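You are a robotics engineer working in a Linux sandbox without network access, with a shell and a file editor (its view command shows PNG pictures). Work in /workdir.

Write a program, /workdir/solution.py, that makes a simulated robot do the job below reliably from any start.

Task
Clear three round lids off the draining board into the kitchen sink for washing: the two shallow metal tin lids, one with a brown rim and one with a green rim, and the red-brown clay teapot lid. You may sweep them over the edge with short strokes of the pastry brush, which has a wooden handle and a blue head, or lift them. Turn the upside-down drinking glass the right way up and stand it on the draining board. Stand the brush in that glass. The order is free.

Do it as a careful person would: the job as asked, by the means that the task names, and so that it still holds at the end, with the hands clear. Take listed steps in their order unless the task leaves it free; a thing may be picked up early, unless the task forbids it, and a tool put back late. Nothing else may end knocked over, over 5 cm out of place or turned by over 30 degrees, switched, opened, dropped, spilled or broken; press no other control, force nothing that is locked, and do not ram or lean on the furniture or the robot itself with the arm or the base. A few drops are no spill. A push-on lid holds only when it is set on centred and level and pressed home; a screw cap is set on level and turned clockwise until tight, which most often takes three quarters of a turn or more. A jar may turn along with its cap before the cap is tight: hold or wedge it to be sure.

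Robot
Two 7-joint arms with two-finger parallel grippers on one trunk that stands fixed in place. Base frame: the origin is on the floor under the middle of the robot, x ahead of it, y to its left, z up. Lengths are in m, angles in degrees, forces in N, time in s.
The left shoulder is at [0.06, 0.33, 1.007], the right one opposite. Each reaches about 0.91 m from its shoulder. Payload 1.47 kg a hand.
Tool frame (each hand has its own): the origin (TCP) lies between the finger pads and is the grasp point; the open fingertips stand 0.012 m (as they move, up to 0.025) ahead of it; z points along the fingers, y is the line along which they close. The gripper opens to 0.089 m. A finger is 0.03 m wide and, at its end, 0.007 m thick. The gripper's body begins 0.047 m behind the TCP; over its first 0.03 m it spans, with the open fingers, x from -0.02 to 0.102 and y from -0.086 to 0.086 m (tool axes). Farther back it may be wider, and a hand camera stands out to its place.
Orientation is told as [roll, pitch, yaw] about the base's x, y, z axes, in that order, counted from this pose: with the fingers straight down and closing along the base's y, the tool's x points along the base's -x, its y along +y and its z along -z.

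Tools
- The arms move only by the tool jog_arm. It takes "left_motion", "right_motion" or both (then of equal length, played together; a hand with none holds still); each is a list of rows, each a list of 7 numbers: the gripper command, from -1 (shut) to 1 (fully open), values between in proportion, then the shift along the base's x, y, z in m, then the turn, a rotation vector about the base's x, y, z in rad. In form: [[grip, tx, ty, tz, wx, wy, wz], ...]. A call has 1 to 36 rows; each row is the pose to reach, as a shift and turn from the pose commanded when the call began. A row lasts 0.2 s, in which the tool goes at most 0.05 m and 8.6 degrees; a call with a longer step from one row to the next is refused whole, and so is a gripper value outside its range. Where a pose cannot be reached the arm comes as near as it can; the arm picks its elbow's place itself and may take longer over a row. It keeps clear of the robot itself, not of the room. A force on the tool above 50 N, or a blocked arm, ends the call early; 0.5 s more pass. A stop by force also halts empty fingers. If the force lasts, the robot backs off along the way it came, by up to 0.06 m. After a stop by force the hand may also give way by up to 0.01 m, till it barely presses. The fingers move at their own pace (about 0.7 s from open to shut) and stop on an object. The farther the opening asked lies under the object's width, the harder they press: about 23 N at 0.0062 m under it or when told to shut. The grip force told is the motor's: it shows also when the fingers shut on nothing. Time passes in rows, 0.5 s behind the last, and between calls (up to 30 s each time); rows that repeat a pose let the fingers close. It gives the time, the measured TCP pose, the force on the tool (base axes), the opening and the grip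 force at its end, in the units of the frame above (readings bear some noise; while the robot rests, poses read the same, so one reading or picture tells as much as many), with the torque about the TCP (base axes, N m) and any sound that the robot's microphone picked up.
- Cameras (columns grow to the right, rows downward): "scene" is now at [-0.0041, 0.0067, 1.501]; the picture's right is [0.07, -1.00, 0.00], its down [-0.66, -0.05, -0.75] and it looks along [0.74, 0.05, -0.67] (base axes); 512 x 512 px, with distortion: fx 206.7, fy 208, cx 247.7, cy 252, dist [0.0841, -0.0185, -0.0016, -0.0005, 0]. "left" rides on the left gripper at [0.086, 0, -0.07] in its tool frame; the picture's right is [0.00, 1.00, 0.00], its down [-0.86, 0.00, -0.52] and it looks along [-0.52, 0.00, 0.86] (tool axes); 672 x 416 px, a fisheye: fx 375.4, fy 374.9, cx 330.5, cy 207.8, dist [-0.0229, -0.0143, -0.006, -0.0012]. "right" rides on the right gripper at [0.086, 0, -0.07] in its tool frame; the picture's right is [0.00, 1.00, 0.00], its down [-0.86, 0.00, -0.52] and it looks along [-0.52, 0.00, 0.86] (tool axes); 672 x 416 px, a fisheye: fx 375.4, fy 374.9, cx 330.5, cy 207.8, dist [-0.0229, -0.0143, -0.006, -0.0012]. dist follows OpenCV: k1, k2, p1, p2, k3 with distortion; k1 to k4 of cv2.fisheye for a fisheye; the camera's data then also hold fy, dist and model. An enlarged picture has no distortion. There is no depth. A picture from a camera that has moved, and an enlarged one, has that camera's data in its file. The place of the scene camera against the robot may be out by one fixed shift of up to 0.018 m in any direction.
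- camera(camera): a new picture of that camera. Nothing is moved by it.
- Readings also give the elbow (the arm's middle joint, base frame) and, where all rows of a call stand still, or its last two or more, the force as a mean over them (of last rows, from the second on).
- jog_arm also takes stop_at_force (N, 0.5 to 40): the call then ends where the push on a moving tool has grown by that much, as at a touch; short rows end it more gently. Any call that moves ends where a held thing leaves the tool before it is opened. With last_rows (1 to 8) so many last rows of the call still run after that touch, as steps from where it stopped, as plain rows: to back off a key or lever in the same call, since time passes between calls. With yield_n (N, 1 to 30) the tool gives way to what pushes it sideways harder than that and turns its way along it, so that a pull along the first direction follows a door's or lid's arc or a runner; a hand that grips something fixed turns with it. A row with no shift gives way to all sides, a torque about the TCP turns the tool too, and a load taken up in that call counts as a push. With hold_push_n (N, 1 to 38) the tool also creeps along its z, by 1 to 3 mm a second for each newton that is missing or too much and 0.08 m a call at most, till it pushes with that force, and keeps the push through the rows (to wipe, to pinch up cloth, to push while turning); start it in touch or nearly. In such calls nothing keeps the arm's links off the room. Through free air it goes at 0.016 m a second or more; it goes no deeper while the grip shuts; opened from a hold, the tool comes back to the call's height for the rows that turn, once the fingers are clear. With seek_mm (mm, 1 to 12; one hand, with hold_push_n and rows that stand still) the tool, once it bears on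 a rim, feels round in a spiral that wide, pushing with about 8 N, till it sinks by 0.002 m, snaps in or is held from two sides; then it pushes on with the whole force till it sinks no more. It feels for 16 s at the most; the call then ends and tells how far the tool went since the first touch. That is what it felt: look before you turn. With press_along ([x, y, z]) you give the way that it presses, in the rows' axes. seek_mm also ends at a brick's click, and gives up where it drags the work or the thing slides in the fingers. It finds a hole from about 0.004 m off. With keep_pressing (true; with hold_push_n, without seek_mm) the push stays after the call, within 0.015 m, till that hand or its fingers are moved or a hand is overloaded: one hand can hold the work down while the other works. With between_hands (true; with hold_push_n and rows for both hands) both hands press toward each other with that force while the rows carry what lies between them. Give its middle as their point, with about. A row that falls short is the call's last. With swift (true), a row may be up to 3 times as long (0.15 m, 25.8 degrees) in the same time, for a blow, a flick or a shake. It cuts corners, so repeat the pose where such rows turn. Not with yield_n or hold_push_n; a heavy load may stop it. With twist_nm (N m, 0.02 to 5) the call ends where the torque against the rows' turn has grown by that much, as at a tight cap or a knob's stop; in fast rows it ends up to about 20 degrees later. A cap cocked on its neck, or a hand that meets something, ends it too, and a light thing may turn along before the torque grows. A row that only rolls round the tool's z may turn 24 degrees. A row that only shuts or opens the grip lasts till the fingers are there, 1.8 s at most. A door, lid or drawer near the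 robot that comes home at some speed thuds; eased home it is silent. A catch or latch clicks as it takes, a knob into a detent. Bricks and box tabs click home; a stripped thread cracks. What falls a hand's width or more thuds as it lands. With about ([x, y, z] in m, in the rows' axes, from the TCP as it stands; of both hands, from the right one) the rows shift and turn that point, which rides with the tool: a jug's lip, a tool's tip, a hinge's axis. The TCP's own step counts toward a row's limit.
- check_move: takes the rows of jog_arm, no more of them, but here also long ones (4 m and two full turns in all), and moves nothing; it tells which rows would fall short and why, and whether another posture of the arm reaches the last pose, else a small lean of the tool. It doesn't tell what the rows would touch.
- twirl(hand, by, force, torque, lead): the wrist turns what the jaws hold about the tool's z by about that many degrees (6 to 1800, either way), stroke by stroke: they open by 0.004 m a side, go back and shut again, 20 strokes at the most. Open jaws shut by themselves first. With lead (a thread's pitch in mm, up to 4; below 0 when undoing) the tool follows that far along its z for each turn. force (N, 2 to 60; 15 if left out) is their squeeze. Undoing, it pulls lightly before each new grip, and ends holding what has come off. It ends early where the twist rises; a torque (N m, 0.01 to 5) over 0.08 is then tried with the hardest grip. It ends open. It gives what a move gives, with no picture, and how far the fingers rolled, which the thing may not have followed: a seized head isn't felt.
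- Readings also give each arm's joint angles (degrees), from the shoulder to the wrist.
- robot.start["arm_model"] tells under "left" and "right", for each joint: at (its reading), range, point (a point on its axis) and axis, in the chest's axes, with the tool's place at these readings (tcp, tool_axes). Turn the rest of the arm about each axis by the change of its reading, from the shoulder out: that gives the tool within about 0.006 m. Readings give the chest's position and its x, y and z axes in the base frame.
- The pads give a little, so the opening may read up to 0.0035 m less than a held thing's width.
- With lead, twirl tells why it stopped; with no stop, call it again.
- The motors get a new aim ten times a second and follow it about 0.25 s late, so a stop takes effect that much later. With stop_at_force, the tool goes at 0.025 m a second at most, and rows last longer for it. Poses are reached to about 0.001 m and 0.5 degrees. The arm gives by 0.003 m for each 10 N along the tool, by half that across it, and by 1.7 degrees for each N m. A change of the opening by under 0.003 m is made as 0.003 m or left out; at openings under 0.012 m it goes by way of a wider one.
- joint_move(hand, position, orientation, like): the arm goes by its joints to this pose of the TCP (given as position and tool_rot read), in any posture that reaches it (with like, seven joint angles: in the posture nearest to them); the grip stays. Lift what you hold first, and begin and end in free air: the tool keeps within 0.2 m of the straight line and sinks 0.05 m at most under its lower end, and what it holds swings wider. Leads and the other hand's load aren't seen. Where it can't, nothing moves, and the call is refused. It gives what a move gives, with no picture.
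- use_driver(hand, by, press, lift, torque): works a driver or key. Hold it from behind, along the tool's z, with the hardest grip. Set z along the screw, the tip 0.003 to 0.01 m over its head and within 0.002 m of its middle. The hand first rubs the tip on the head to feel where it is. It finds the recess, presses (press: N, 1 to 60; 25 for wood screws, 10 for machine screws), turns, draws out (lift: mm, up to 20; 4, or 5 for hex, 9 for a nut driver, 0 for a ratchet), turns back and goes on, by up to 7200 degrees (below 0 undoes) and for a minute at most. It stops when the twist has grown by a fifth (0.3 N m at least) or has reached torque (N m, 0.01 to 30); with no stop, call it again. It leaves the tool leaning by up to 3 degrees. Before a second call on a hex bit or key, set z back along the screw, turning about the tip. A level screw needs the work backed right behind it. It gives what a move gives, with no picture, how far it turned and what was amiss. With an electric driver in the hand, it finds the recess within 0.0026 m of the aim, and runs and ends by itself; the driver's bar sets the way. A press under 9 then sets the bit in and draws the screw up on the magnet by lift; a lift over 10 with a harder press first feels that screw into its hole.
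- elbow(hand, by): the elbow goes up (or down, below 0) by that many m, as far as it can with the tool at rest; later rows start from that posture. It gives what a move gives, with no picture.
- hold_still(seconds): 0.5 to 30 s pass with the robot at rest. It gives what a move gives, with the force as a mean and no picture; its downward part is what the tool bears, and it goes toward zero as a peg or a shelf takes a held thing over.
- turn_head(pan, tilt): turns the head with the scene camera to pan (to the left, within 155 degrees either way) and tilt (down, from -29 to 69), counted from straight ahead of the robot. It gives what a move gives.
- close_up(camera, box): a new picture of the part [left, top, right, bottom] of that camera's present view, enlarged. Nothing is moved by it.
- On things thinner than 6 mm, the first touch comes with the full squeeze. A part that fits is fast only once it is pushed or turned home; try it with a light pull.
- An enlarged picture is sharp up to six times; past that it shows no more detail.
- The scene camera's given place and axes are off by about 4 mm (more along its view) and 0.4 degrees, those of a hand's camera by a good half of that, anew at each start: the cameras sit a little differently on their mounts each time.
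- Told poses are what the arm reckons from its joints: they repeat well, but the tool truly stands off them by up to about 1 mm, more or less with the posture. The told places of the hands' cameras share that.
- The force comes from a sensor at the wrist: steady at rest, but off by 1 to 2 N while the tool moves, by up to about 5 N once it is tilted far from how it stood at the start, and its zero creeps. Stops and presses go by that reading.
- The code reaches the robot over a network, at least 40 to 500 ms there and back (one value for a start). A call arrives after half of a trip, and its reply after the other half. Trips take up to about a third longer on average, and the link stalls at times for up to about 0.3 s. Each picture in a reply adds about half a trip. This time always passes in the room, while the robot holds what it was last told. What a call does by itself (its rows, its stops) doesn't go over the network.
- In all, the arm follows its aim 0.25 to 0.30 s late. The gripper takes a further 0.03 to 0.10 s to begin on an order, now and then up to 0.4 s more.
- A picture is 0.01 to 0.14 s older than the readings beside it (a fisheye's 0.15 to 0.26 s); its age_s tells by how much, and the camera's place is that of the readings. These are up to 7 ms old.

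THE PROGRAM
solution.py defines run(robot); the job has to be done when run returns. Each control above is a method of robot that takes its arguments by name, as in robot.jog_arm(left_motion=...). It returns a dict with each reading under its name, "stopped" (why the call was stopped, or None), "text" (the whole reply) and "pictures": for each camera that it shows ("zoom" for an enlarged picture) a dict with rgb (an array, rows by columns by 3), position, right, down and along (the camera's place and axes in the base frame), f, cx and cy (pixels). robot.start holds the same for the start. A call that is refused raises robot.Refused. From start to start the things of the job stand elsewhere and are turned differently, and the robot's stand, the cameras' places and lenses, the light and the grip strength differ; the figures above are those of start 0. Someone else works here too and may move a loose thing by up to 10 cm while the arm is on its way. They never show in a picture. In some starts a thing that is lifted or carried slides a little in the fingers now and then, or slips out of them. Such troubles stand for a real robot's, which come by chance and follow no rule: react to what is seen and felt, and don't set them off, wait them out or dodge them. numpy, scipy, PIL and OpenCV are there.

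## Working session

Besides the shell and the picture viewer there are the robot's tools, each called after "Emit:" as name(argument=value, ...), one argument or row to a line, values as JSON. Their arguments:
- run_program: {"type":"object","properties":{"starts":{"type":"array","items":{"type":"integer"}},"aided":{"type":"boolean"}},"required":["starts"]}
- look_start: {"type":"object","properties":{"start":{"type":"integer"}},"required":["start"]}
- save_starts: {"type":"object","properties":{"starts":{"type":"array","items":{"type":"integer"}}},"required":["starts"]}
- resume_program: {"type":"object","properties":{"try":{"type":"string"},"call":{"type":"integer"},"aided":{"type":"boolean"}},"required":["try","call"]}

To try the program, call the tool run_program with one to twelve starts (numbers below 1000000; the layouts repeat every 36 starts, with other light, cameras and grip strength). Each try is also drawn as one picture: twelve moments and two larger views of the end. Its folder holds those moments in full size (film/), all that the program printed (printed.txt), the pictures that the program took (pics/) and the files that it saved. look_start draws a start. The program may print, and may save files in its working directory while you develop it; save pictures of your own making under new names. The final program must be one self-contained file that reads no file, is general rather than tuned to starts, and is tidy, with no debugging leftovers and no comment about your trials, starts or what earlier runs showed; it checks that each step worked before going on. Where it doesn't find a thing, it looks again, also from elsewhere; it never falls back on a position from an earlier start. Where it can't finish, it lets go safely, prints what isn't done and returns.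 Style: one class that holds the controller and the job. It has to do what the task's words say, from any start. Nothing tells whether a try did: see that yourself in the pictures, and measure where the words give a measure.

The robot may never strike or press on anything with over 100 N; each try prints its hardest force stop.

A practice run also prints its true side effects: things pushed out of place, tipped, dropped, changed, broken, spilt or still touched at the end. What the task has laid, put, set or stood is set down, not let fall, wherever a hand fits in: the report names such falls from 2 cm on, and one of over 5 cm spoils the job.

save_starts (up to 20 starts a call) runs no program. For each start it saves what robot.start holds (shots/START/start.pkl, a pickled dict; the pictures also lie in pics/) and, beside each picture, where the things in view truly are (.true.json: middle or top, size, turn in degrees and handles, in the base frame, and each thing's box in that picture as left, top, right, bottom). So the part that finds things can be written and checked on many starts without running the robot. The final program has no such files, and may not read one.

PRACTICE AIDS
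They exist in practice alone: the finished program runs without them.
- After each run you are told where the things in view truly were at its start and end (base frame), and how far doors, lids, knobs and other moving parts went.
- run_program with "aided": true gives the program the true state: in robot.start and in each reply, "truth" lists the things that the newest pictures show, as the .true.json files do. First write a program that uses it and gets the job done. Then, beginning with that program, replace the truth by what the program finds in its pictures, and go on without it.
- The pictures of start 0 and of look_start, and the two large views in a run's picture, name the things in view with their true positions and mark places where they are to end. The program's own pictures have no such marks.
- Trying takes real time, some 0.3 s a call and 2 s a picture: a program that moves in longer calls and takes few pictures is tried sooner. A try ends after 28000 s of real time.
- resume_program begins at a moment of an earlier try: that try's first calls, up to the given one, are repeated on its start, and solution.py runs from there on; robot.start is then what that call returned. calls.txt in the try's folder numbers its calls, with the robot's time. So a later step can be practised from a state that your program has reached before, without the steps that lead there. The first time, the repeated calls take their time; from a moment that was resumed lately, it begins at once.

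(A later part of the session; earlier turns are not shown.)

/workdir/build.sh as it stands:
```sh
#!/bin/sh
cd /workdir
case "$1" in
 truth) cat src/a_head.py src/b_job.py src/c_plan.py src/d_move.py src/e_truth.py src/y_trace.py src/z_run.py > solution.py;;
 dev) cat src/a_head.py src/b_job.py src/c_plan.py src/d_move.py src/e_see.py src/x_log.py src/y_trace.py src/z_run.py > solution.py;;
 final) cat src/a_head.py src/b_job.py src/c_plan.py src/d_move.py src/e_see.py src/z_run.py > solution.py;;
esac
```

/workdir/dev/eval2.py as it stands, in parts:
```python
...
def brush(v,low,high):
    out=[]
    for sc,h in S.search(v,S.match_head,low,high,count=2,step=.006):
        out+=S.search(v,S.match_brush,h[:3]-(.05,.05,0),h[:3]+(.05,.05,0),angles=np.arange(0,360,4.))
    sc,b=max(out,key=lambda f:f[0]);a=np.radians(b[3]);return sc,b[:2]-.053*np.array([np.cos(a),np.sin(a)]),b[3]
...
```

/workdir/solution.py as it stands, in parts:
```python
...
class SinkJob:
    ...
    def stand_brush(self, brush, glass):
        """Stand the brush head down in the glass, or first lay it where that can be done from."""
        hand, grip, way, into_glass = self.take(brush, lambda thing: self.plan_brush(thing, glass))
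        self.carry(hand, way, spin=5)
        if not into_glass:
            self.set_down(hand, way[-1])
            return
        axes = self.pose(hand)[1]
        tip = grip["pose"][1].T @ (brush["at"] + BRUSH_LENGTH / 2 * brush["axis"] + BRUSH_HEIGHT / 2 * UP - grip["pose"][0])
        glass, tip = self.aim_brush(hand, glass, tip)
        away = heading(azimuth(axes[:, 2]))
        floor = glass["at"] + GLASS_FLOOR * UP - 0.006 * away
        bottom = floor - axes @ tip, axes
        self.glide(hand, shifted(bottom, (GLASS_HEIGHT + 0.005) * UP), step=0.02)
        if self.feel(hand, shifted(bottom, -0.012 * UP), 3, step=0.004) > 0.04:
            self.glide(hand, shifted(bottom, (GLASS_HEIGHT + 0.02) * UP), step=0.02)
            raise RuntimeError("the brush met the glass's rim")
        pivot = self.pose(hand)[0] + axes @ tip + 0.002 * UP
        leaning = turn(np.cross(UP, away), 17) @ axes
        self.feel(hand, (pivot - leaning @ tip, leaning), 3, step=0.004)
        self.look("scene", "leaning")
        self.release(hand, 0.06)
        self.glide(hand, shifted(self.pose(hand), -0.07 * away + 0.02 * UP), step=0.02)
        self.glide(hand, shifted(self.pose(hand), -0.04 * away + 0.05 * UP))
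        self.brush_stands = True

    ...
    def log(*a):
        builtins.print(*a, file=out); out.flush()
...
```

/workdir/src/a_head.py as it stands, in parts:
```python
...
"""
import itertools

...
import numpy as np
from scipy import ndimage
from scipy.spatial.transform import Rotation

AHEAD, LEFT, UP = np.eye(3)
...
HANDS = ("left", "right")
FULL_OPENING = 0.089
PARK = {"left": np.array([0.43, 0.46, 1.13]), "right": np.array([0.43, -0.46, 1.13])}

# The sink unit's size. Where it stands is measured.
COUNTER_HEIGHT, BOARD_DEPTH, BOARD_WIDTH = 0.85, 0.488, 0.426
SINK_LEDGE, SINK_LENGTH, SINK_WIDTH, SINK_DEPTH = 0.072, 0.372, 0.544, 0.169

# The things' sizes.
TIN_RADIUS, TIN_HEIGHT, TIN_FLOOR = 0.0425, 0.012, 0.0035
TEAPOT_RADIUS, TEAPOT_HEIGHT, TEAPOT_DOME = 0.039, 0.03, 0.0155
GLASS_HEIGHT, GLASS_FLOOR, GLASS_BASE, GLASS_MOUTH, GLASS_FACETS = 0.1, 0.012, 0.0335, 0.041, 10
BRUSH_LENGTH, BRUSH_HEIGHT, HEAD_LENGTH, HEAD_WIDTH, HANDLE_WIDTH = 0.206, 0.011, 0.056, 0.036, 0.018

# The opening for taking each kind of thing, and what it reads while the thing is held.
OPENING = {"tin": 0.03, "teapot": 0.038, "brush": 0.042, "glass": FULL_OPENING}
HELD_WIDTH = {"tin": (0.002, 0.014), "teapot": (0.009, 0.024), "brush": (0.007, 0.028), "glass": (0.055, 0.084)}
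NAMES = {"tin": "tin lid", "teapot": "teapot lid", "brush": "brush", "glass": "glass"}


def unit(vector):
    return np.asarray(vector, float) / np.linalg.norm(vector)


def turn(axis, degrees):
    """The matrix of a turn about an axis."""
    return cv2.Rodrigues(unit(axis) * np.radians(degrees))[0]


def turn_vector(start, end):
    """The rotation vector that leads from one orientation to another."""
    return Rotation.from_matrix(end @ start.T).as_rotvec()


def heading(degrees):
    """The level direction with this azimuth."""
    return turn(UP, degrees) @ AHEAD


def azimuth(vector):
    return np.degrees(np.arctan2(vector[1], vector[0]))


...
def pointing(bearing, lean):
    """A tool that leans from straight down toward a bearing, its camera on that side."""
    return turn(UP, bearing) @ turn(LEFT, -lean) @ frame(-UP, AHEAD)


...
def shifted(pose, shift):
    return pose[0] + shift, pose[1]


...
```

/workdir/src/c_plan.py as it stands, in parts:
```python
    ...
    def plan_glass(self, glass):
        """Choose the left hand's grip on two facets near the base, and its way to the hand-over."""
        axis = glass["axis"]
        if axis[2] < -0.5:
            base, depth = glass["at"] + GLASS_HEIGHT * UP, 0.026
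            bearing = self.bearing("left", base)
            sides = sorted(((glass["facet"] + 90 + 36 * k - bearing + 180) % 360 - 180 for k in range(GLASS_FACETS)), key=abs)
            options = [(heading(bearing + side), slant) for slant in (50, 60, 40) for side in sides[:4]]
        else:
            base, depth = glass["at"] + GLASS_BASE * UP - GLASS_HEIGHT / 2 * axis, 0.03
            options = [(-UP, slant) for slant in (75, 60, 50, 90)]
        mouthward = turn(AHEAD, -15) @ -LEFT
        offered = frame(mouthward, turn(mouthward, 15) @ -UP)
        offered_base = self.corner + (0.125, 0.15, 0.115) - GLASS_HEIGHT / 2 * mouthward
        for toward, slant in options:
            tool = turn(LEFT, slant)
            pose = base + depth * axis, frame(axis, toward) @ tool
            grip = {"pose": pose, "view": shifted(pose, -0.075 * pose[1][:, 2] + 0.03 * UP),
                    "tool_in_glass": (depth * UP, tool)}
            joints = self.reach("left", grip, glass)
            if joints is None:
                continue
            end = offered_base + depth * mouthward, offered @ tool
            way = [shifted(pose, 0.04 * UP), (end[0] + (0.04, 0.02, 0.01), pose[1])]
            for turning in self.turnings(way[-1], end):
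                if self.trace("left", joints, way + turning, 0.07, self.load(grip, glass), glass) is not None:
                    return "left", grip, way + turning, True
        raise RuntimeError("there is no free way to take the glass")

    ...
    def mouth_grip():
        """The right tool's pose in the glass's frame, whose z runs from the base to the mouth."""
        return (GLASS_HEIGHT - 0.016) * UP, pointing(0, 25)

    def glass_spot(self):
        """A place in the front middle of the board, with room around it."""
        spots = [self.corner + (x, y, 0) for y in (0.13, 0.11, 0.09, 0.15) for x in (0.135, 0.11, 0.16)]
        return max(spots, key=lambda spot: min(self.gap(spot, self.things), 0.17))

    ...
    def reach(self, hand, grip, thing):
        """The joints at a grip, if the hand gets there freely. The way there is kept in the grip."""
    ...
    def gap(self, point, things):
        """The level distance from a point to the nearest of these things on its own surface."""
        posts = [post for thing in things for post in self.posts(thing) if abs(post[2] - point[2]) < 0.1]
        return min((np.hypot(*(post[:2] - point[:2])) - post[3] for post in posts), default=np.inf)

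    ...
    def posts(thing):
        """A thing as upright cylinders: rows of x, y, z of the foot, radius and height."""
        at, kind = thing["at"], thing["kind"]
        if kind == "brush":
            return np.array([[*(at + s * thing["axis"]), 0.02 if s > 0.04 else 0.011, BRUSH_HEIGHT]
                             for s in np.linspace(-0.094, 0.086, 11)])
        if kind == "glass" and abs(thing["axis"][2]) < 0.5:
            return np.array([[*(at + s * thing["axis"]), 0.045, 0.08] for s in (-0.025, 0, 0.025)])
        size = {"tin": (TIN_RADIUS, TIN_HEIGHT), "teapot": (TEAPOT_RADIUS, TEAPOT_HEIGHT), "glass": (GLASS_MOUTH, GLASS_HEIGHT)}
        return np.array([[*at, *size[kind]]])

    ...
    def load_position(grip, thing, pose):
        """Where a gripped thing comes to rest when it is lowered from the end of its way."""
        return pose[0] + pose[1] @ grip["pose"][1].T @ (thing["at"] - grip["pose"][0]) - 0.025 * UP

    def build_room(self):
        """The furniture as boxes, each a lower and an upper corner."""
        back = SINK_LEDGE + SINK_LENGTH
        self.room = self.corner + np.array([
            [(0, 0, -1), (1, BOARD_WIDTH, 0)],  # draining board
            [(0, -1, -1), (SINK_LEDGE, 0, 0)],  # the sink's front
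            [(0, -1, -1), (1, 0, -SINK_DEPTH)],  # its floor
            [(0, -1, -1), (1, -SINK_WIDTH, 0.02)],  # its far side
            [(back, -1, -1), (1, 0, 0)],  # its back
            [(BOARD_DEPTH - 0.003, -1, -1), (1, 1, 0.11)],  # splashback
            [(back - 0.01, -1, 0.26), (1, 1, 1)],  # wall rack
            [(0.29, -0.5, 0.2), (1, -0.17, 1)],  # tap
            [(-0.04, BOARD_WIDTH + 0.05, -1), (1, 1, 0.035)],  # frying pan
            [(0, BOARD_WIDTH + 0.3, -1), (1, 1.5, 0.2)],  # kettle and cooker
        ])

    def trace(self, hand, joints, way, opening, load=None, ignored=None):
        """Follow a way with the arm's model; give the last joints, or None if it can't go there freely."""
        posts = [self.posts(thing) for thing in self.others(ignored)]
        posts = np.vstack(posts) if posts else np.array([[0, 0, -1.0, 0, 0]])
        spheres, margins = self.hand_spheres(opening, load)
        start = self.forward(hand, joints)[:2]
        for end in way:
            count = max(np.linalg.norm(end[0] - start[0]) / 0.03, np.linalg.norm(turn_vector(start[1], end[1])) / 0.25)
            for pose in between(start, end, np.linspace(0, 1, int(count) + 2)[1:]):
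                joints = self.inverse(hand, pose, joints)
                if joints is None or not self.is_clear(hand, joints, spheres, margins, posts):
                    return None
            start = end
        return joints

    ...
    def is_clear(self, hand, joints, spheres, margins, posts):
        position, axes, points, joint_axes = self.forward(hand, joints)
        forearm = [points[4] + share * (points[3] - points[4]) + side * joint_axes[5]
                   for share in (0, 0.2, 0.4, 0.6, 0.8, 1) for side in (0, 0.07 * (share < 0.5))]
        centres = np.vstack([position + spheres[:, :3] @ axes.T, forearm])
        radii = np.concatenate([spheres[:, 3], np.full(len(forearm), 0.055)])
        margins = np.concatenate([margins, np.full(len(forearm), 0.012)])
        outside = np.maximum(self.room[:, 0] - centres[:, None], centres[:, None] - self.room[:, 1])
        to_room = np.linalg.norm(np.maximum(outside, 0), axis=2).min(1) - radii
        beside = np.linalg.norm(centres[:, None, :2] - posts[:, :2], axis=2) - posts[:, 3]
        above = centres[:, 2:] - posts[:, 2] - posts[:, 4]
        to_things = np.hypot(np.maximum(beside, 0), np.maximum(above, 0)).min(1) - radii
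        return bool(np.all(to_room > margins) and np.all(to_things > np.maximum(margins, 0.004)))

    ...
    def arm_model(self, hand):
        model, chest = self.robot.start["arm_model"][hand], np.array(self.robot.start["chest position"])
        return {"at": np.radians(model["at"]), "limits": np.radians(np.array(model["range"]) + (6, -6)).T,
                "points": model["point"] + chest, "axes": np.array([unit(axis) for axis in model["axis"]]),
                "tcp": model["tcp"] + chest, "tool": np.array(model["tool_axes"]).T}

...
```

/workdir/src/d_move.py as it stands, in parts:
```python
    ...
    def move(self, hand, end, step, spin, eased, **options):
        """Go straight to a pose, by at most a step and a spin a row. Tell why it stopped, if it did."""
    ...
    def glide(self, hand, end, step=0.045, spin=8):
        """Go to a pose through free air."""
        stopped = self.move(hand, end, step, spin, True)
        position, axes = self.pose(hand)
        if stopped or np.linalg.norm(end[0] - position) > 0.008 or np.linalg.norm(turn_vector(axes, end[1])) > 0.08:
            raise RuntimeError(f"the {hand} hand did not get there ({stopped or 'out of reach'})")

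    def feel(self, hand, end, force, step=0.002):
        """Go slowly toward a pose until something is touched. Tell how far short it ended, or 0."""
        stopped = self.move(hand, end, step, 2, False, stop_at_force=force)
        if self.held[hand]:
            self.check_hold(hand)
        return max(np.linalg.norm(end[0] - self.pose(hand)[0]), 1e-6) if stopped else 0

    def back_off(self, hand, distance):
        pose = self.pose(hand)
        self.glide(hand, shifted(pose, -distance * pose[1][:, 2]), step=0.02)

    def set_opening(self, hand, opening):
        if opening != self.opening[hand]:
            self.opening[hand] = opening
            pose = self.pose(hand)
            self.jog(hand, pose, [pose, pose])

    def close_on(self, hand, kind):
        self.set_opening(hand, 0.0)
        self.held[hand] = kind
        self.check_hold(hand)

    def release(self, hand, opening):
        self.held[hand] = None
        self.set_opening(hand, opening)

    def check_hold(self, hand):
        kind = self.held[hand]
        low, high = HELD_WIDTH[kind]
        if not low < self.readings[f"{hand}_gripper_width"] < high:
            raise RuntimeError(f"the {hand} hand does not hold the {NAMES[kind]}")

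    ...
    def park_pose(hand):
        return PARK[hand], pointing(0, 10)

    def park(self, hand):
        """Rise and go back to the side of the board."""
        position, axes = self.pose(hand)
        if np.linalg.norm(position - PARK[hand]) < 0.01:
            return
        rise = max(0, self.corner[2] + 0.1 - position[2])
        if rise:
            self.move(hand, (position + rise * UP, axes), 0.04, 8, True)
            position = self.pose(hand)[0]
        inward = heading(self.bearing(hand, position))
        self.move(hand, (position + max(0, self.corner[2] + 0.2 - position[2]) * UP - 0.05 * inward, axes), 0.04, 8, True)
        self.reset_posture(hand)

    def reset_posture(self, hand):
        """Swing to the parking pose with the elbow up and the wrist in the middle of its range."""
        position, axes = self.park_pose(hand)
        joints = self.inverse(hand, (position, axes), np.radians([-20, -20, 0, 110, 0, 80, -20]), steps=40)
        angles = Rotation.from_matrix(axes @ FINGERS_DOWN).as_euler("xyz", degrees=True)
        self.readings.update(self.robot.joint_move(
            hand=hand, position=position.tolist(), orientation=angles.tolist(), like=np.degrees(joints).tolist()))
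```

```bash
cd /workdir && cat > src/e_see.py <<'EOF'

    # ---------------------------------------------------------------- looking

    def look(self, camera):
        """A new picture, with the logarithms of its brightness, redness and blueness."""
        if camera == "scene":
            view = self.robot.close_up(camera="scene", box=self.scene_box)["pictures"]["zoom"]
            view["position"] = view["position"] + self.scene_error
        else:
            view = self.robot.camera(camera=camera)["pictures"][camera]
        logs = np.log(cv2.GaussianBlur(view["rgb"].astype(np.float32), (0, 0), 0.7) + 8)
        red, green, blue = np.moveaxis(logs, -1, 0)
        return dict(view, position=np.array(view["position"]), close=camera != "scene",
                    light=logs.mean(-1), red=red - green, blue=blue - red)

    def look_from_above(self, hand, target):
        """Take a hand's camera over a point for one picture. Give None if it can't get there."""
        for lean, distance in ((40, 0.33), (55, 0.33), (70, 0.36)):
            axes = pointing(self.bearing(hand, target), lean)
            pose = target - axes @ (CAMERA_PLACE + distance * CAMERA_AXIS), axes
            grip = {"pose": pose, "view": pose}
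            if self.reach(hand, grip, {"kind": "glass", "at": target}) is not None:
                self.set_opening(hand, FULL_OPENING)
                for pose in grip["approach"]:
                    self.glide(hand, pose)
                view = self.look(hand)
                self.park(hand)
                return view
        return None

    def measure_board(self):
        """Find the draining board's corner, turning the head if need be."""
        for pan in (8, -5, 20):
            self.robot.turn_head(pan=pan, tilt=42)
            whole = self.robot.camera(camera="scene")["pictures"]["scene"]
            corner = np.array([0.52, -0.05, COUNTER_HEIGHT])
            for margin in (0.15, 0.03):
                span = itertools.product((-margin, BOARD_DEPTH), (-margin - 0.04, BOARD_WIDTH + margin), (0, 0.16))
                pixels = np.array(project(whole, corner + np.array(list(span))))
                middle, half = (pixels.max(1) + pixels.min(1)) / 2, np.ptp(pixels, axis=1).max() / 2
                self.scene_box = np.clip([*(middle - half), *(middle + half)], 0, len(whole["rgb"])).round().astype(int).tolist()
                score, place = self.search(self.look("scene"), self.match_board, corner, (margin, margin), step=0.003)[0]
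                corner = place[:3]
            if score > 0.3:
                self.corner = corner + RIB_HEIGHT * UP
                return
        raise RuntimeError("the draining board is not seen")

    def calibrate(self):
        """Find how far the scene camera is off, from things that a hand's camera sees as well."""
        scene = self.look("scene")
        self.things = self.find_all(scene)
        rays, differences = [], []
        for hand, target in (("left", (0.14, 0.17, 0)), ("right", (0.14, 0.12, 0))):
            view = self.look_from_above(hand, self.corner + target)
            for thing in self.seen("tin", "teapot", "brush") if view else []:
                found = self.find_near(thing["kind"], view, thing["at"], 0.04)
                if found:
                    rays.append((thing["at"] - scene["position"]) / (scene["position"][2] - thing["at"][2]))
                    differences += list((found["at"] - thing["at"])[:2])
            if len(rays) >= 3:
                break
        rows = [row for x, y, _ in rays for row in ((1, 0, x), (0, 1, y))]
        self.scene_error = np.linalg.lstsq(np.array(rows + [(0, 0, 0.25)]), np.array(differences + [0]), rcond=None)[0]
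        ray = (self.corner - scene["position"]) / (scene["position"][2] - self.corner[2])
        self.corner = self.corner + self.scene_error + self.scene_error[2] * ray

    def survey(self):
        """See what is on the board. What the scene camera misses, the hands' cameras look for."""
        self.things = self.find_all(self.look("scene"))
        if {"tin", "teapot"} & set(self.missing()):
            floor = self.corner + (SINK_LEDGE + SINK_LENGTH / 2, -SINK_WIDTH / 2, -SINK_DEPTH)
            view = self.look_from_above("right", floor - 0.02 * AHEAD)
            if view:
                self.in_sink = [lid for kind in ("tin", "teapot")
                                for lid in self.find(kind, view, floor, (SINK_LENGTH / 2 - 0.03, SINK_WIDTH / 2 - 0.03))]
        for hand, target in (("left", (0.26, 0.28, 0)), ("left", (0.1, 0.28, 0)), ("right", (0.18, 0.08, 0))):
            view = self.missing() and self.look_from_above(hand, self.corner + target)
            for thing in self.find_all(view) if view else []:
                if thing["kind"] in self.missing() and self.gap(thing["at"], self.seen(thing["kind"])) > 0:
                    self.things.append(thing)

    def missing(self):
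        kinds = [thing["kind"] for thing in self.things + self.in_sink]
        return [kind for kind, count in COUNTS.items() for _ in range(count - kinds.count(kind))]

    def find_all(self, view):
        """The things on the board. Lids are blanked out before the glass is sought, as their walls are dark too."""
        middle, half = self.corner + (0.24, BOARD_WIDTH / 2, 0), np.array([0.215, BOARD_WIDTH / 2 + 0.01])
        things = [lid for kind in ("teapot", "tin") for lid in self.find(kind, view, middle, half)]
        for lid in things:
            rim = np.vstack([lid["at"] + arc(TIN_RADIUS + 0.003, height) for height in (0, TIN_HEIGHT)])
            cv2.fillConvexPoly(view["light"], cv2.convexHull(np.int32(project(view, rim)).T), np.nan)
        things += self.find("glass", view, middle, half - (0, 0.02))
        for glass in things[-1:]:
            if is_upright(glass) and self.holds_brush(view, glass):
                return things + [{"kind": "brush", "at": glass["at"], "axis": UP}]
        return things + self.find("brush", view, middle, half + 0.06)

    def find_near(self, kind, view, point, radius):
        """The thing of this kind that is nearest to a point, or None."""
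        things = self.find(kind, view, point, (radius, radius))
        things = [thing for thing in things if np.linalg.norm(thing["at"] - point) < radius]
        return min(things, key=lambda thing: np.linalg.norm(thing["at"] - point), default=None)

    def find(self, kind, view, middle, half):
        """The things of one kind that rest on a level rectangle, given by its middle and half its sides."""
        if kind == "brush":
            heads = self.search(view, self.match_head, middle, np.add(half, 0.08), count=2, step=0.006)
            fits = [self.search(view, self.match_brush, head[:3], (0.05, 0.05), range(0, 360, 4))[0] for _, head in heads]
            fits = [(score, {"at": place[:3] - COLLAR * heading(place[3]), "axis": heading(place[3])}) for score, place in fits]
        elif kind == "glass" and view["close"]:
            score, place = self.search(view, self.match_base, middle, half, range(0, 36, 9), step=0.002)[0]
            fits = [(score, {"at": place[:3], "axis": -UP, "facet": place[3]})]
        elif kind == "glass":
            fits = [(score, {"at": place[:3], "axis": axis, "facet": 0})
                    for match, axis in ((self.match_inverted, -UP), (self.match_upright, UP))
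                    for score, place in self.search(view, match, middle, half)]
        else:
            match = self.match_tin if kind == "tin" else self.match_teapot
            fits = [(score, {"at": place[:3]}) for score, place in self.search(view, match, middle, half, count=COUNTS[kind])]
        fits = sorted(fits, key=lambda fit: -fit[0])[:COUNTS[kind]]
        return [dict(thing, kind=kind, score=score) for score, thing in fits if score > LEAST_MATCH[kind][view["close"]]]

    def holds_brush(self, view, glass):
        """Whether the blue head shows in the glass and the handle stands out of it."""
        return self.match_standing(view, glass) > 0.45

    def tip_in_hand(self, view, hand, grip_point, tip):
        """Where the brush's tip is in the tool's frame, as the brush may have slid or turned between the pads."""
        position, axes = self.pose(hand)
        head = tip - HEAD_LENGTH / 2 * unit(tip - grip_point)
        offsets = np.linspace(-0.06, 0.06, 61)
        points = head + np.array(list(itertools.product(offsets, [0], offsets)))
        blue = sample(view, "blue", position + points[None] @ axes.T)[0]
        blue = np.nan_to_num(blue - np.nanmedian(blue))
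        if np.count_nonzero(blue > 0.5) < 40:
            raise RuntimeError("the brush's head is not seen under the hand")
        head = points[blue > 0.5].mean(0)
        return head + HEAD_LENGTH / 2 * unit(head - grip_point)

    @staticmethod
    def search(view, match, middle, half, angles=(0,), count=1, step=0.004):
        """The best (score, place) of a model over a level rectangle. A place is x, y, z and a turn about z."""
        xs, ys = (np.arange(middle[k] - half[k], middle[k] + half[k], step) for k in (0, 1))
        grid = np.array(np.meshgrid(xs, ys, [middle[2]], angles)).reshape(4, -1).T
        scores = np.concatenate([match(view, part) for part in np.array_split(grid, len(grid) // 8000 + 1)])
        spans = np.array([step, step, 0, np.ptp(angles[:2])])
        around = np.unique(spans * np.array(list(itertools.product(range(-2, 3), repeat=4))), axis=0)
        fits = []
        for _ in range(count):
            best = grid[scores.argmax()]
            scores[np.linalg.norm(grid[:, :2] - best[:2], axis=1) < 0.05] = -1
            for share in (0.5, 0.25, 0.12):
                finer = match(view, best + share * around)
                best = best + share * around[finer.argmax()]
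            fits.append((finer.max(), best))
        return fits

    # ---------------------------------------------------------------- how things look
    # Each model scores places from -1 to 1 by the contrasts that it expects along its outline.

    @staticmethod
    def match_board(view, places):
        """The board's free side, its dark front edge and its joint with the sink."""
        def light(x, y, z=0):
            return sample(view, "light", placed(places, np.column_stack(np.broadcast_arrays(x, y, z))))
        xs, ys, joint = np.linspace(0.03, 0.3, 12), np.linspace(0.02, 0.4, 16), np.array([0.01, 0.025, 0.04, 0.055, 0.45, 0.47])
        return (agreement(light(xs, BOARD_WIDTH - 0.004) - light(xs, BOARD_WIDTH + 0.004), 0.6)
                + agreement(np.minimum(light(0.008, ys), light(0, ys, -0.025)) - light(0, ys, -0.012), 0.6)
                + agreement(np.minimum(light(joint, -0.004), light(joint, 0.004)) - light(joint, 0), 0.4)) / 3

    @staticmethod
    def match_tin(view, places):
        """A round wall that is darker than what shows on both sides of it."""
        wall = placed(places, arc(TIN_RADIUS - 0.0013, TIN_HEIGHT / 2))
        outward = (wall - places[:, None, :3]) * (1, 1, 0) / TIN_RADIUS
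        rise = np.sign(np.sum(outward * (view["position"] - wall), -1, keepdims=True)) * TIN_HEIGHT / 2 * UP
        outside = sample(view, "light", wall + 0.005 * outward - rise)
        inside = sample(view, "light", wall - 0.005 * outward + np.maximum(rise, TIN_FLOOR - TIN_HEIGHT / 2))
        return agreement(np.minimum(outside, inside) - sample(view, "light", wall), 0.15)

    @staticmethod
    def match_teapot(view, places):
        """A red disc."""
        def red(radius, height):
            return sample(view, "red", placed(places, arc(radius, height)))
        inside = np.minimum(red(TEAPOT_RADIUS - 0.0025, 0.006), red(0.022, 0.012))
        return agreement(inside - red(TEAPOT_RADIUS + 0.0025, 0.005), 0.3)

    @staticmethod
    def match_head(view, places):
        """A blue spot."""
        def blue(radius):
            return sample(view, "blue", placed(places, arc(radius, BRUSH_HEIGHT / 2, np.arange(0, 360, 45))))
        return agreement(blue(0.007) - blue(0.045), 0.8)

    @staticmethod
    def match_brush(view, places):
        """The yellowish handle, the blue head and the step between them, counted from the collar."""
        def blue(along, aside):
            points = [(x - COLLAR, side * y, 0.007) for x, y in np.broadcast(along, aside) for side in (-1, 1)]
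            return sample(view, "blue", placed(places, np.array(points)))
        handle, head = np.linspace(-0.088, 0.035, 10), (0.051, 0.056, 0.07, 0.085, 0.097)
        edge = np.interp(handle, (-0.01, 0.045), (HANDLE_WIDTH / 2, 0.0125))
        return (agreement(blue(handle, edge + 0.002) - blue(handle, edge - 0.002), 0.25)
                + agreement(blue(head, HEAD_WIDTH / 2 - 0.003) - blue(head, HEAD_WIDTH / 2 + 0.003), 0.5)
                + agreement(blue(0.052, (0.002, 0.007)) - blue(0.04, (0.002, 0.007)), 0.8)) / 3

    @staticmethod
    def match_inverted(view, places):
        """From afar, the near side of the thick base is a dark band."""
        def light(radius, height):
            return sample(view, "light", placed(facing(view, places), arc(radius, height, np.linspace(-60, 60, 21))))
        around = np.minimum(light(GLASS_BASE - 0.006, GLASS_HEIGHT), light(GLASS_BASE - 0.001, GLASS_HEIGHT - 0.016))
        return agreement(around - light(GLASS_BASE - 0.003, GLASS_HEIGHT - 0.005), 0.7)

    @staticmethod
    def match_upright(view, places):
        """From afar, the near wall is dark from the mouth to halfway down."""
        def light(radius, height, width):
            return sample(view, "light", placed(facing(view, places), arc(radius, height, np.linspace(-width, width, 21))))
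        return (agreement(light(0.031, GLASS_HEIGHT, 60) - light(0.037, GLASS_HEIGHT - 0.004, 60), 0.4)
                + agreement(light(0.032, 0.033, 40) - light(0.035, 0.061, 40), 0.7)) / 2

    @staticmethod
    def match_base(view, places):
        """From close by, the upturned base is a ten-sided outline with a dark band on its near side."""
        angles = np.arange(4.5, 360, 9)
        corners = np.cos(np.radians(180 / GLASS_FACETS)) / np.cos(np.radians(angles % (360 / GLASS_FACETS) - 180 / GLASS_FACETS))

        def outline(wider, lower=0):
            return placed(places, arc((GLASS_BASE + wider) * corners, GLASS_HEIGHT - lower, angles))
        outside, edge, inside, band, below = (sample(view, "light", outline(*offset)) for offset in (
            (0.002,), (0,), (-0.002,), (0.0005, 0.0045), (0.001, 0.015)))
        toward = view["position"] - outline(0)
        near = np.sum((outline(0) - places[:, None, :3])[..., :2] * toward[..., :2], -1) > 0.1 * GLASS_BASE * toward[..., 2]
        shading = np.where(near, (np.minimum(inside, below) - band) / 2, np.maximum(outside, edge) - inside)
        return (agreement(np.maximum(abs(outside - edge), abs(inside - edge)), 0.2) + agreement(shading, 0.4)) / 2

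    @staticmethod
    def match_standing(view, glass):
        """The best score of a brush that stands head down in this glass, however it leans."""
        aside = unit(np.cross(glass["at"] - view["position"], UP))
        best = 0
        for lean, bearing, offset in itertools.product(range(0, 31, 3), range(0, 360, 10), (0, 0.012, 0.024)):
            axis = np.cos(np.radians(lean)) * UP + np.sin(np.radians(lean)) * heading(bearing)
            line = glass["at"] + GLASS_FLOOR * UP - offset * heading(bearing) + np.linspace(0, 0.19, 20)[:, None] * axis
            blue = sample(view, "blue", line + np.array([0, -0.02, 0.02])[:, None, None] * aside)
            head = agreement(blue[:1, 2:6] - blue[:1, -4:], 0.6)
            handle = agreement(np.minimum(blue[1:2, 11:], blue[2:, 11:]) - blue[:1, 11:], 0.25)
            best = max(best, min(head[0], handle[0]))
        return best
EOF
python3 - <<'EOF'
s=open('src/a_head.py').read()
s=s.replace("from scipy import ndimage\n","")
s=s.replace('''FULL_OPENING = 0.089
''','''FULL_OPENING = 0.089
CAMERA_PLACE, CAMERA_AXIS = np.array([0.086, 0, -0.07]), np.array([-0.52, 0, 0.86])
''')
s=s.replace("COUNTER_HEIGHT, BOARD_DEPTH, BOARD_WIDTH = 0.85, 0.488, 0.426","COUNTER_HEIGHT, RIB_HEIGHT, BOARD_DEPTH, BOARD_WIDTH = 0.85, 0.002, 0.488, 0.426")
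s=s.replace("0.1, 0.012, 0.0335, 0.041, 10","0.1, 0.012, 0.0325, 0.041, 10")
s=s.replace('''0.206, 0.011, 0.056, 0.036, 0.018
''','''0.206, 0.011, 0.056, 0.036, 0.018
COLLAR = 0.053  # From the brush's middle to the collar of its head.

COUNTS = {"tin": 2, "teapot": 1, "brush": 1, "glass": 1}
NAMES = {"tin": "tin lid", "teapot": "teapot lid", "brush": "brush", "glass": "glass"}
# The score from which a thing counts as seen, by the scene camera and by a hand's.
LEAST_MATCH = {"tin": (0.55, 0.37), "teapot": (0.44, 0.5), "brush": (0.35, 0.35), "glass": (0.55, 0.56)}''')
s=s.replace('''(0.055, 0.084)}
NAMES = {"tin": "tin lid", "teapot": "teapot lid", "brush": "brush", "glass": "glass"}
''','''(0.055, 0.084)}
''')
s=s.replace('''"glass": (0.55, 0.56)}
# The opening''','''"glass": (0.55, 0.56)}
# The opening''')
s=s.rstrip('\n')+'''


def is_upright(thing):
    return "axis" in thing and thing["axis"][2] > 0.5


def arc(radius, height, angles=np.arange(0, 360, 9)):
    """Points round the z axis."""
    angles = np.radians(angles)
    return np.column_stack([radius * np.cos(angles), radius * np.sin(angles), np.full(len(angles), height)])


def placed(places, points):
    """A model's points at each of these places (x, y, z and a turn about z)."""
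    cos, sin = np.cos(np.radians(places[:, 3:])), np.sin(np.radians(places[:, 3:]))
    x, y, z = points.T
    return places[:, None, :3] + np.stack(np.broadcast_arrays(cos * x - sin * y, sin * x + cos * y, z), -1)


def facing(view, places):
    """These places, turned toward the camera."""
    return np.column_stack([places[:, :3], azimuth((view["position"] - places[:, :3]).T)])


def project(view, points):
    """The columns and rows at which a picture shows these points."""
    local = (points - view["position"]).astype(np.float32) @ np.float32([view["right"], view["down"], view["along"]]).T
    x, y, depth = np.moveaxis(local, -1, 0)
    scale = 1 / np.maximum(depth, 1e-3)
    if view.get("model") == "fisheye":
        aside = np.hypot(x, y) + 1e-9
        angle = np.minimum(np.arctan2(aside, depth), 1.3)
        scale = angle * np.polyval(np.float32([*view["dist"][::-1], 1]), angle ** 2) / aside
    return x * scale * view["f"] + view["cx"], y * scale * view.get("fy", view["f"]) + view["cy"]


def sample(view, channel, points):
    """A channel's values at rows of points; not a number outside the picture."""
    return cv2.remap(view[channel], *project(view, points), cv2.INTER_LINEAR, borderValue=np.nan)


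def agreement(contrasts, clear):
    """The mean of each row of contrasts, where those well over a clear one count as 1."""
    return np.nan_to_num(np.tanh(contrasts / clear)).mean(1)


'''
open('src/a_head.py','w').write(s)
EOF
cat > src/b_job.py <<'EOF'
class SinkJob:
    """The controller and the job.

    A pose is (position, axes). A thing is a dict with its "kind" and the point "at" which
    it rests; the brush and the glass also have an "axis", toward the head or the mouth.
    A step that goes wrong raises RuntimeError, and the next round starts from a new look.
    """

    def __init__(self, robot):
        self.robot = robot
        self.readings = dict(robot.start)
        self.arms = {hand: self.arm_model(hand) for hand in HANDS}
        self.opening = {hand: FULL_OPENING for hand in HANDS}
        self.held = {hand: None for hand in HANDS}
        self.way_back = {hand: [] for hand in HANDS}  # To where the load can be set down.
        self.scene_box = None
        self.scene_error = np.zeros(3)
        self.corner = None  # The board's front corner on the sink's side.
        self.things = []
        self.in_sink = []

    # ---------------------------------------------------------------- the job

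    def run(self):
        failures = 0
        for _ in range(30):
            try:
                if self.corner is None:
                    self.prepare()
                self.survey()
                steps = self.open_steps()
                if not steps or failures == 8:
                    break
                steps[failures // 2 % len(steps)]()
                failures = 0
            except (RuntimeError, self.robot.Refused) as trouble:
                print(f"Starting again from a new look: {trouble}.")
                failures += 1
            self.clear_hands()
        self.report()

    def prepare(self):
        for hand in HANDS:
            self.reset_posture(hand)
        self.measure_board()
        self.calibrate()

    def open_steps(self):
        """What can be done next, in the order in which it is best done."""
        lids = sorted(self.seen("tin", "teapot"), key=lambda lid: lid["at"][0] + lid["at"][1])
        steps = [partial(self.clear_lid, lid) for lid in lids]
        for glass in self.seen("glass"):
            if is_upright(glass):
                steps += [partial(self.stand_brush, brush, glass) for brush in self.seen("brush") if not is_upright(brush)]
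            else:
                steps.append(partial(self.turn_glass, glass))
        return steps

    def seen(self, *kinds):
        return [thing for thing in self.things if thing["kind"] in kinds]

    def report(self):
        undone = [f"a {NAMES[kind]} was not found" for kind in self.missing()]
        undone += [f"a {NAMES[lid['kind']]} is still on the board" for lid in self.seen("tin", "teapot")]
        undone += ["the glass is not upright" for glass in self.seen("glass") if not is_upright(glass)]
        undone += ["the brush is not in the glass" for brush in self.seen("brush") if not is_upright(brush)]
        if undone:
            print(f"Not done: {'; '.join(undone)}.")
        else:
            print("Done: the lids are in the sink and the brush stands in the upright glass.")

    def clear_lid(self, lid):
        """Lift a lid into the sink or, if it lies too far off for that, nearer to the sink."""
        hand, grip, way, into_sink = self.take(lid, self.plan_lid)
        self.carry(hand, way)
        self.set_down(hand)
        if into_sink:
            found = self.find_near(lid["kind"], self.look(hand), self.load_position(grip, lid, way[-1]), 0.05)
            if found is None:
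                raise RuntimeError(f"the {NAMES[lid['kind']]} is not seen in the sink")
            self.in_sink.append(found)

    def turn_glass(self, glass):
        """The left hand takes the glass by its base and hands it, mouth first, to the right."""
        _, grip, way, _ = self.take(glass, self.plan_glass)
        self.carry("left", way[:-1])
        self.carry("left", way[-1:], spin=4)
        axes = self.pose("left")[1] @ grip["tool_in_glass"][1].T
        base = self.pose("left")[0] - axes @ grip["tool_in_glass"][0]
        offset, tool = self.mouth_grip()
        mouth = base + axes @ offset, axes @ tool
        self.set_opening("right", FULL_OPENING)
        self.glide("right", shifted(mouth, -0.09 * mouth[1][:, 2]))
        self.glide("right", shifted(mouth, -0.045 * mouth[1][:, 2]))
        self.check_hold("left")
        if self.feel("right", mouth, 4, step=0.004) > 0.02:
            raise RuntimeError("the right hand met the glass too early")
        self.close_on("right", "glass")
        spot = self.glass_spot()
        over_spot = spot + (offset[2] + 0.035) * UP, pointing(self.bearing("right", spot), 25)
        self.way_back["right"] = [over_spot]
        self.release("left")
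        self.back_off("left", 0.08)
        self.check_hold("right")
        self.glide("left", self.park_pose("left"))
        self.glide("right", over_spot, step=0.03, spin=4)
        self.set_down("right")
        self.look("right")

    def stand_brush(self, brush, glass):
        """Stand the brush head down in the glass, or first lay it where that can be done from."""
        hand, grip, way, into_glass = self.take(brush, partial(self.plan_brush, glass=glass))
        self.carry(hand, way, spin=5)
        if not into_glass:
            self.set_down(hand)
            return
        view = self.look("scene")
        glass = self.find_near("glass", view, glass["at"], 0.13)
        if glass is None or not is_upright(glass):
            raise RuntimeError("the upright glass is not seen under the brush")
        middle, along = (grip["pose"][1].T @ vector for vector in (brush["at"] + BRUSH_HEIGHT / 2 * UP - grip["pose"][0], brush["axis"]))
        grip_point = middle - (middle @ along) * along
        tip = self.tip_in_hand(view, hand, grip_point, middle + BRUSH_LENGTH / 2 * along)
        axes = turn(np.cross(self.pose(hand)[1] @ unit(tip - grip_point), -UP), 0) @ self.pose(hand)[1]
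        away = heading(azimuth(axes[:, 2]))
        bottom = glass["at"] + GLASS_FLOOR * UP - 0.004 * away - axes @ tip, axes
        self.carry(hand, [shifted(bottom, (GLASS_HEIGHT + 0.005) * UP)])
        short = self.feel(hand, shifted(bottom, -0.015 * UP), 3, step=0.004)
        if not 0 < short < 0.04:
            raise RuntimeError("the brush did not meet the glass's floor")
        pivot = self.pose(hand)[0] + axes @ tip + 0.005 * UP
        leaning = turn(np.cross(UP, away), 14) @ axes
        self.feel(hand, (pivot - leaning @ tip, leaning), 4, step=0.004)
        self.release(hand, 0.06)
        self.glide(hand, shifted(self.pose(hand), -0.07 * away + 0.02 * UP), step=0.02)

    def take(self, thing, planner):
        """Go to a thing, look at it from close by until it is where it was thought, and grip it."""
        kind = thing["kind"]
        hand, grip, way, final = planner(thing)
        for _ in range(4):
            self.set_opening(hand, OPENING[kind])
            for pose in grip["approach"]:
                self.glide(hand, pose)
            found = self.find_near(kind, self.look(hand), thing["at"], 0.12)
            if found is None:
                raise RuntimeError(f"the {NAMES[kind]} is not seen from close by")
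            moved = np.linalg.norm(found["at"] - thing["at"])
            thing.update(found)
            last_hand, last_pose = hand, grip["pose"]
            hand, grip, way, final = planner(thing)
            if hand != last_hand:
                self.park(last_hand)
            elif moved < 0.012 and np.linalg.norm(turn_vector(last_pose[1], grip["pose"][1])) < 0.35:
                break
        else:
            raise RuntimeError(f"the {NAMES[kind]} does not stay in one place")
        if kind == "glass":
            self.glide(hand, shifted(grip["pose"], -0.075 * grip["pose"][1][:, 2]), step=0.02)
            short = self.feel(hand, grip["pose"], 4, step=0.005)
        else:
            self.glide(hand, shifted(grip["pose"], 0.03 * UP), step=0.02)
            short = self.feel(hand, shifted(grip["pose"], -0.004 * UP), 3, step=0.003) - 0.004
        if short > 0.005:
            raise RuntimeError(f"the fingers met something above the {NAMES[kind]}")
        if kind != "glass":
            self.glide(hand, shifted(self.pose(hand), grip["ease"] * UP))
        self.close_on(hand, kind)
        self.things = [other for other in self.things if other is not thing]
        return hand, grip, way, final

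    def carry(self, hand, way, spin=7):
        for pose in way:
            self.glide(hand, pose, step=0.03, spin=spin)
            self.way_back[hand].insert(0, pose)
            self.check_hold(hand)

    def set_down(self, hand):
        """Lower what the hand holds until it bears on something, let go and draw back."""
        if not self.feel(hand, shifted(self.pose(hand), -0.07 * UP), 3.5):
            raise RuntimeError("nothing was felt to set the load on")
        kind = self.held[hand]
        self.release(hand)
        if kind == "glass":
            self.back_off(hand, 0.06)
        self.glide(hand, shifted(self.pose(hand), 0.07 * UP), step=0.025)

    def clear_hands(self):
        """Take both hands out of the way, the empty one first. A load is set down where it is safe."""
        for hand in sorted(HANDS, key=self.is_loaded):
            try:
                if self.is_loaded(hand):
                    for pose in self.way_back[hand]:
                        self.move(hand, pose, 0.03, 5, True)
                    self.move(hand, shifted(self.pose(hand), -0.1 * UP), 0.003, 2, False, stop_at_force=3.5)
                if self.held[hand]:
                    self.release(hand)
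                self.park(hand)
            except self.robot.Refused as refusal:
                print(f"The {hand} hand could not be cleared: {refusal}")

EOF
sed -i 's/^import itertools$/import itertools\nfrom functools import partial/' src/a_head.py
python3 - <<'EOF'
s=open('src/b_job.py').read()
s=s.replace('''        axes = turn(np.cross(self.pose(hand)[1] @ unit(tip - grip_point), -UP), 0) @ self.pose(hand)[1]
''','''        axes = self.pose(hand)[1]
''')
open('src/b_job.py','w').write(s)
s=open('src/d_move.py').read()
s=s.replace('''        self.held[hand] = kind
        self.check_hold(hand)

    def release(self, hand, opening):
        self.held[hand] = None
        self.set_opening(hand, opening)
''','''        self.held[hand], self.way_back[hand] = kind, []
        self.check_hold(hand)

    def release(self, hand, opening=None):
        self.set_opening(hand, opening or OPENING[self.held[hand]])
        self.held[hand] = None

    def is_loaded(self, hand):
        return self.held[hand] is not None and self.readings[f"{hand}_gripper_width"] > 0.002
''')
a=s.index('    def park(self, hand):');b=s.index('    def reset_posture')
s=s[:a]+'''    def park(self, hand):
        """Draw the fingers back, rise over everything on the board and go to its side."""
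        position, axes = self.pose(hand)
        if np.linalg.norm(position - PARK[hand]) < 0.01:
            return
        if axes[2, 2] > -0.8 and position[2] < COUNTER_HEIGHT + 0.17:
            self.move(hand, (position - 0.06 * axes[:, 2], axes), 0.03, 8, True)
        for height, inward in ((0.14, 0), (0.2, 0.05)):
            position = self.pose(hand)[0]
            shift = max(0, COUNTER_HEIGHT + height - position[2]) * UP - inward * heading(self.bearing(hand, position))
            if shift[2] > 0:
                self.move(hand, (position + shift, axes), 0.04, 8, True)
        self.reset_posture(hand)

'''+s[b:]
open('src/d_move.py','w').write(s)
s=open('src/c_plan.py').read()
s=s.replace('''    def build_room(self):
        """The furniture as boxes, each a lower and an upper corner."""
        back = SINK_LEDGE + SINK_LENGTH
        self.room = self.corner + np.array([
''','@@@')
a=s.index('@@@');b=s.index('    def trace(')
body=s[a+3:b];s=s[:a]+s[b:]
s=s.replace("        outside = np.maximum(self.room[:, 0] - centres[:, None], centres[:, None] - self.room[:, 1])","        room = self.corner + FURNITURE\n        outside = np.maximum(room[:, 0] - centres[:, None], centres[:, None] - room[:, 1])")
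s=s.replace('glass["facet"] + 90 + 36 * k','glass["facet"] + 36 * k')
s=s.replace('''        if kind == "brush":
            return np.array([[*(at + s''','''        if kind == "brush" and is_upright(thing):
            return np.array([[*at, 0.09, GLASS_FLOOR + BRUSH_LENGTH]])
        if kind == "brush":
            return np.array([[*(at + s''')
open('src/c_plan.py','w').write(s)
body='\n'.join(l[8:] for l in body.rstrip().split('\n')).replace('back -','SINK_BACK -').replace('(back,','(SINK_BACK,')
s=open('src/a_head.py').read()
s=s.replace('''0.072, 0.372, 0.544, 0.169
''','''0.072, 0.372, 0.544, 0.169
SINK_BACK = SINK_LEDGE + SINK_LENGTH
# Boxes to keep clear of, each a lower and an upper corner, from the board's front corner by the sink.
FURNITURE = np.array([
'''+body+'\n')
open('src/a_head.py','w').write(s)
EOF
cat > src/x_log.py <<'EOF'


def _log_pictures():
    import json, inspect
    LOG = []
    look = SinkJob.look
    def logged(self, camera):
        robot = self.robot; got = {}
        class Spy:
            def close_up(_, **k): got["r"] = robot.close_up(**k); return got["r"]
            def camera(_, **k): got["r"] = robot.camera(**k); return got["r"]
        self.robot = Spy()
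        try: view = look(self, camera)
        finally: self.robot = robot
        LOG.append({"camera": camera, "tag": inspect.stack()[1].function, "truth": got["r"].get("truth", []), "error": self.scene_error.tolist(),
                    "corner": None if self.corner is None else self.corner.tolist(), "found": [],
                    "readings": {k: v for k, v in self.readings.items() if k.startswith(("left_", "right_", "time"))}})
        json.dump(LOG, open("log.json", "w"))
        return view
    SinkJob.look = logged
    find = SinkJob.find
    def found(self, kind, view, middle, half):
        r = find(self, kind, view, middle, half)
        LOG[-1]["found"] += [{k: np.asarray(v).tolist() for k, v in t.items()} for t in r]
        json.dump(LOG, open("log.json", "w"))
        log("   see", len(LOG) - 1, LOG[-1]["camera"], kind, [(t["at"].round(3).tolist(), t.get("axis", np.zeros(1)).round(2).tolist(), round(float(t["score"]), 2)) for t in r])
        return r
    SinkJob.find = found
    for name in ("tip_in_hand", "calibrate"):
        def mk(f, name=name):
            def g(self, *a):
                r = f(self, *a); log("  ", name, r, a[-1:] , self.scene_error, self.corner); return r
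            return g
        setattr(SinkJob, name, mk(getattr(SinkJob, name)))
_log_pictures()
EOF
./build.sh dev; sed -n 1,60p src/a_head.py; python3 -m pyflakes solution.py 2>&1 | head
```

```text
"""Put three lids in the sink, turn the glass upright and stand the brush in it.

The robot works in rounds. Each round it looks at the draining board, takes the next
thing that is not where it belongs, and looks again afterwards. So a thing that was
moved or has slipped is simply found anew. Lengths are in m and angles in degrees.
"""
import itertools
from functools import partial

import cv2
import numpy as np
from scipy.spatial.transform import Rotation

AHEAD, LEFT, UP = np.eye(3)
FINGERS_DOWN = np.diag([-1.0, 1.0, -1.0])
HANDS = ("left", "right")
FULL_OPENING = 0.089
CAMERA_PLACE, CAMERA_AXIS = np.array([0.086, 0, -0.07]), np.array([-0.52, 0, 0.86])
PARK = {"left": np.array([0.43, 0.46, 1.13]), "right": np.array([0.43, -0.46, 1.13])}

# The sink unit's size. Where it stands is measured.
COUNTER_HEIGHT, RIB_HEIGHT, BOARD_DEPTH, BOARD_WIDTH = 0.85, 0.002, 0.488, 0.426
SINK_LEDGE, SINK_LENGTH, SINK_WIDTH, SINK_DEPTH = 0.072, 0.372, 0.544, 0.169
SINK_BACK = SINK_LEDGE + SINK_LENGTH
# Boxes to keep clear of, each a lower and an upper corner, from the board's front corner by the sink.
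FURNITURE = np.array([
    [(0, 0, -1), (1, BOARD_WIDTH, 0)],  # draining board
    [(0, -1, -1), (SINK_LEDGE, 0, 0)],  # the sink's front
    [(0, -1, -1), (1, 0, -SINK_DEPTH)],  # its floor
    [(0, -1, -1), (1, -SINK_WIDTH, 0.02)],  # its far side
    [(SINK_BACK, -1, -1), (1, 0, 0)],  # its back
    [(BOARD_DEPTH - 0.003, -1, -1), (1, 1, 0.11)],  # splashback
    [(SINK_BACK - 0.01, -1, 0.26), (1, 1, 1)],  # wall rack
    [(0.29, -0.5, 0.2), (1, -0.17, 1)],  # tap
    [(-0.04, BOARD_WIDTH + 0.05, -1), (1, 1, 0.035)],  # frying pan
    [(0, BOARD_WIDTH + 0.3, -1), (1, 1.5, 0.2)],  # kettle and cooker
])

# The things' sizes.
TIN_RADIUS, TIN_HEIGHT, TIN_FLOOR = 0.0425, 0.012, 0.0035
TEAPOT_RADIUS, TEAPOT_HEIGHT, TEAPOT_DOME = 0.039, 0.03, 0.0155
GLASS_HEIGHT, GLASS_FLOOR, GLASS_BASE, GLASS_MOUTH, GLASS_FACETS = 0.1, 0.012, 0.0325, 0.041, 10
BRUSH_LENGTH, BRUSH_HEIGHT, HEAD_LENGTH, HEAD_WIDTH, HANDLE_WIDTH = 0.206, 0.011, 0.056, 0.036, 0.018
COLLAR = 0.053  # From the brush's middle to the collar of its head.

COUNTS = {"tin": 2, "teapot": 1, "brush": 1, "glass": 1}
NAMES = {"tin": "tin lid", "teapot": "teapot lid", "brush": "brush", "glass": "glass"}
# The score from which a thing counts as seen, by the scene camera and by a hand's.
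LEAST_MATCH = {"tin": (0.55, 0.37), "teapot": (0.44, 0.5), "brush": (0.35, 0.35), "glass": (0.55, 0.56)}
# The opening for taking each kind of thing, and what it reads while the thing is held.
OPENING = {"tin": 0.03, "teapot": 0.038, "brush": 0.042, "glass": FULL_OPENING}
HELD_WIDTH = {"tin": (0.002, 0.014), "teapot": (0.009, 0.024), "brush": (0.007, 0.028), "glass": (0.055, 0.084)}


def unit(vector):
    return np.asarray(vector, float) / np.linalg.norm(vector)


def turn(axis, degrees):
    """The matrix of a turn about an axis."""
python3.13: No module named pyflakes
```

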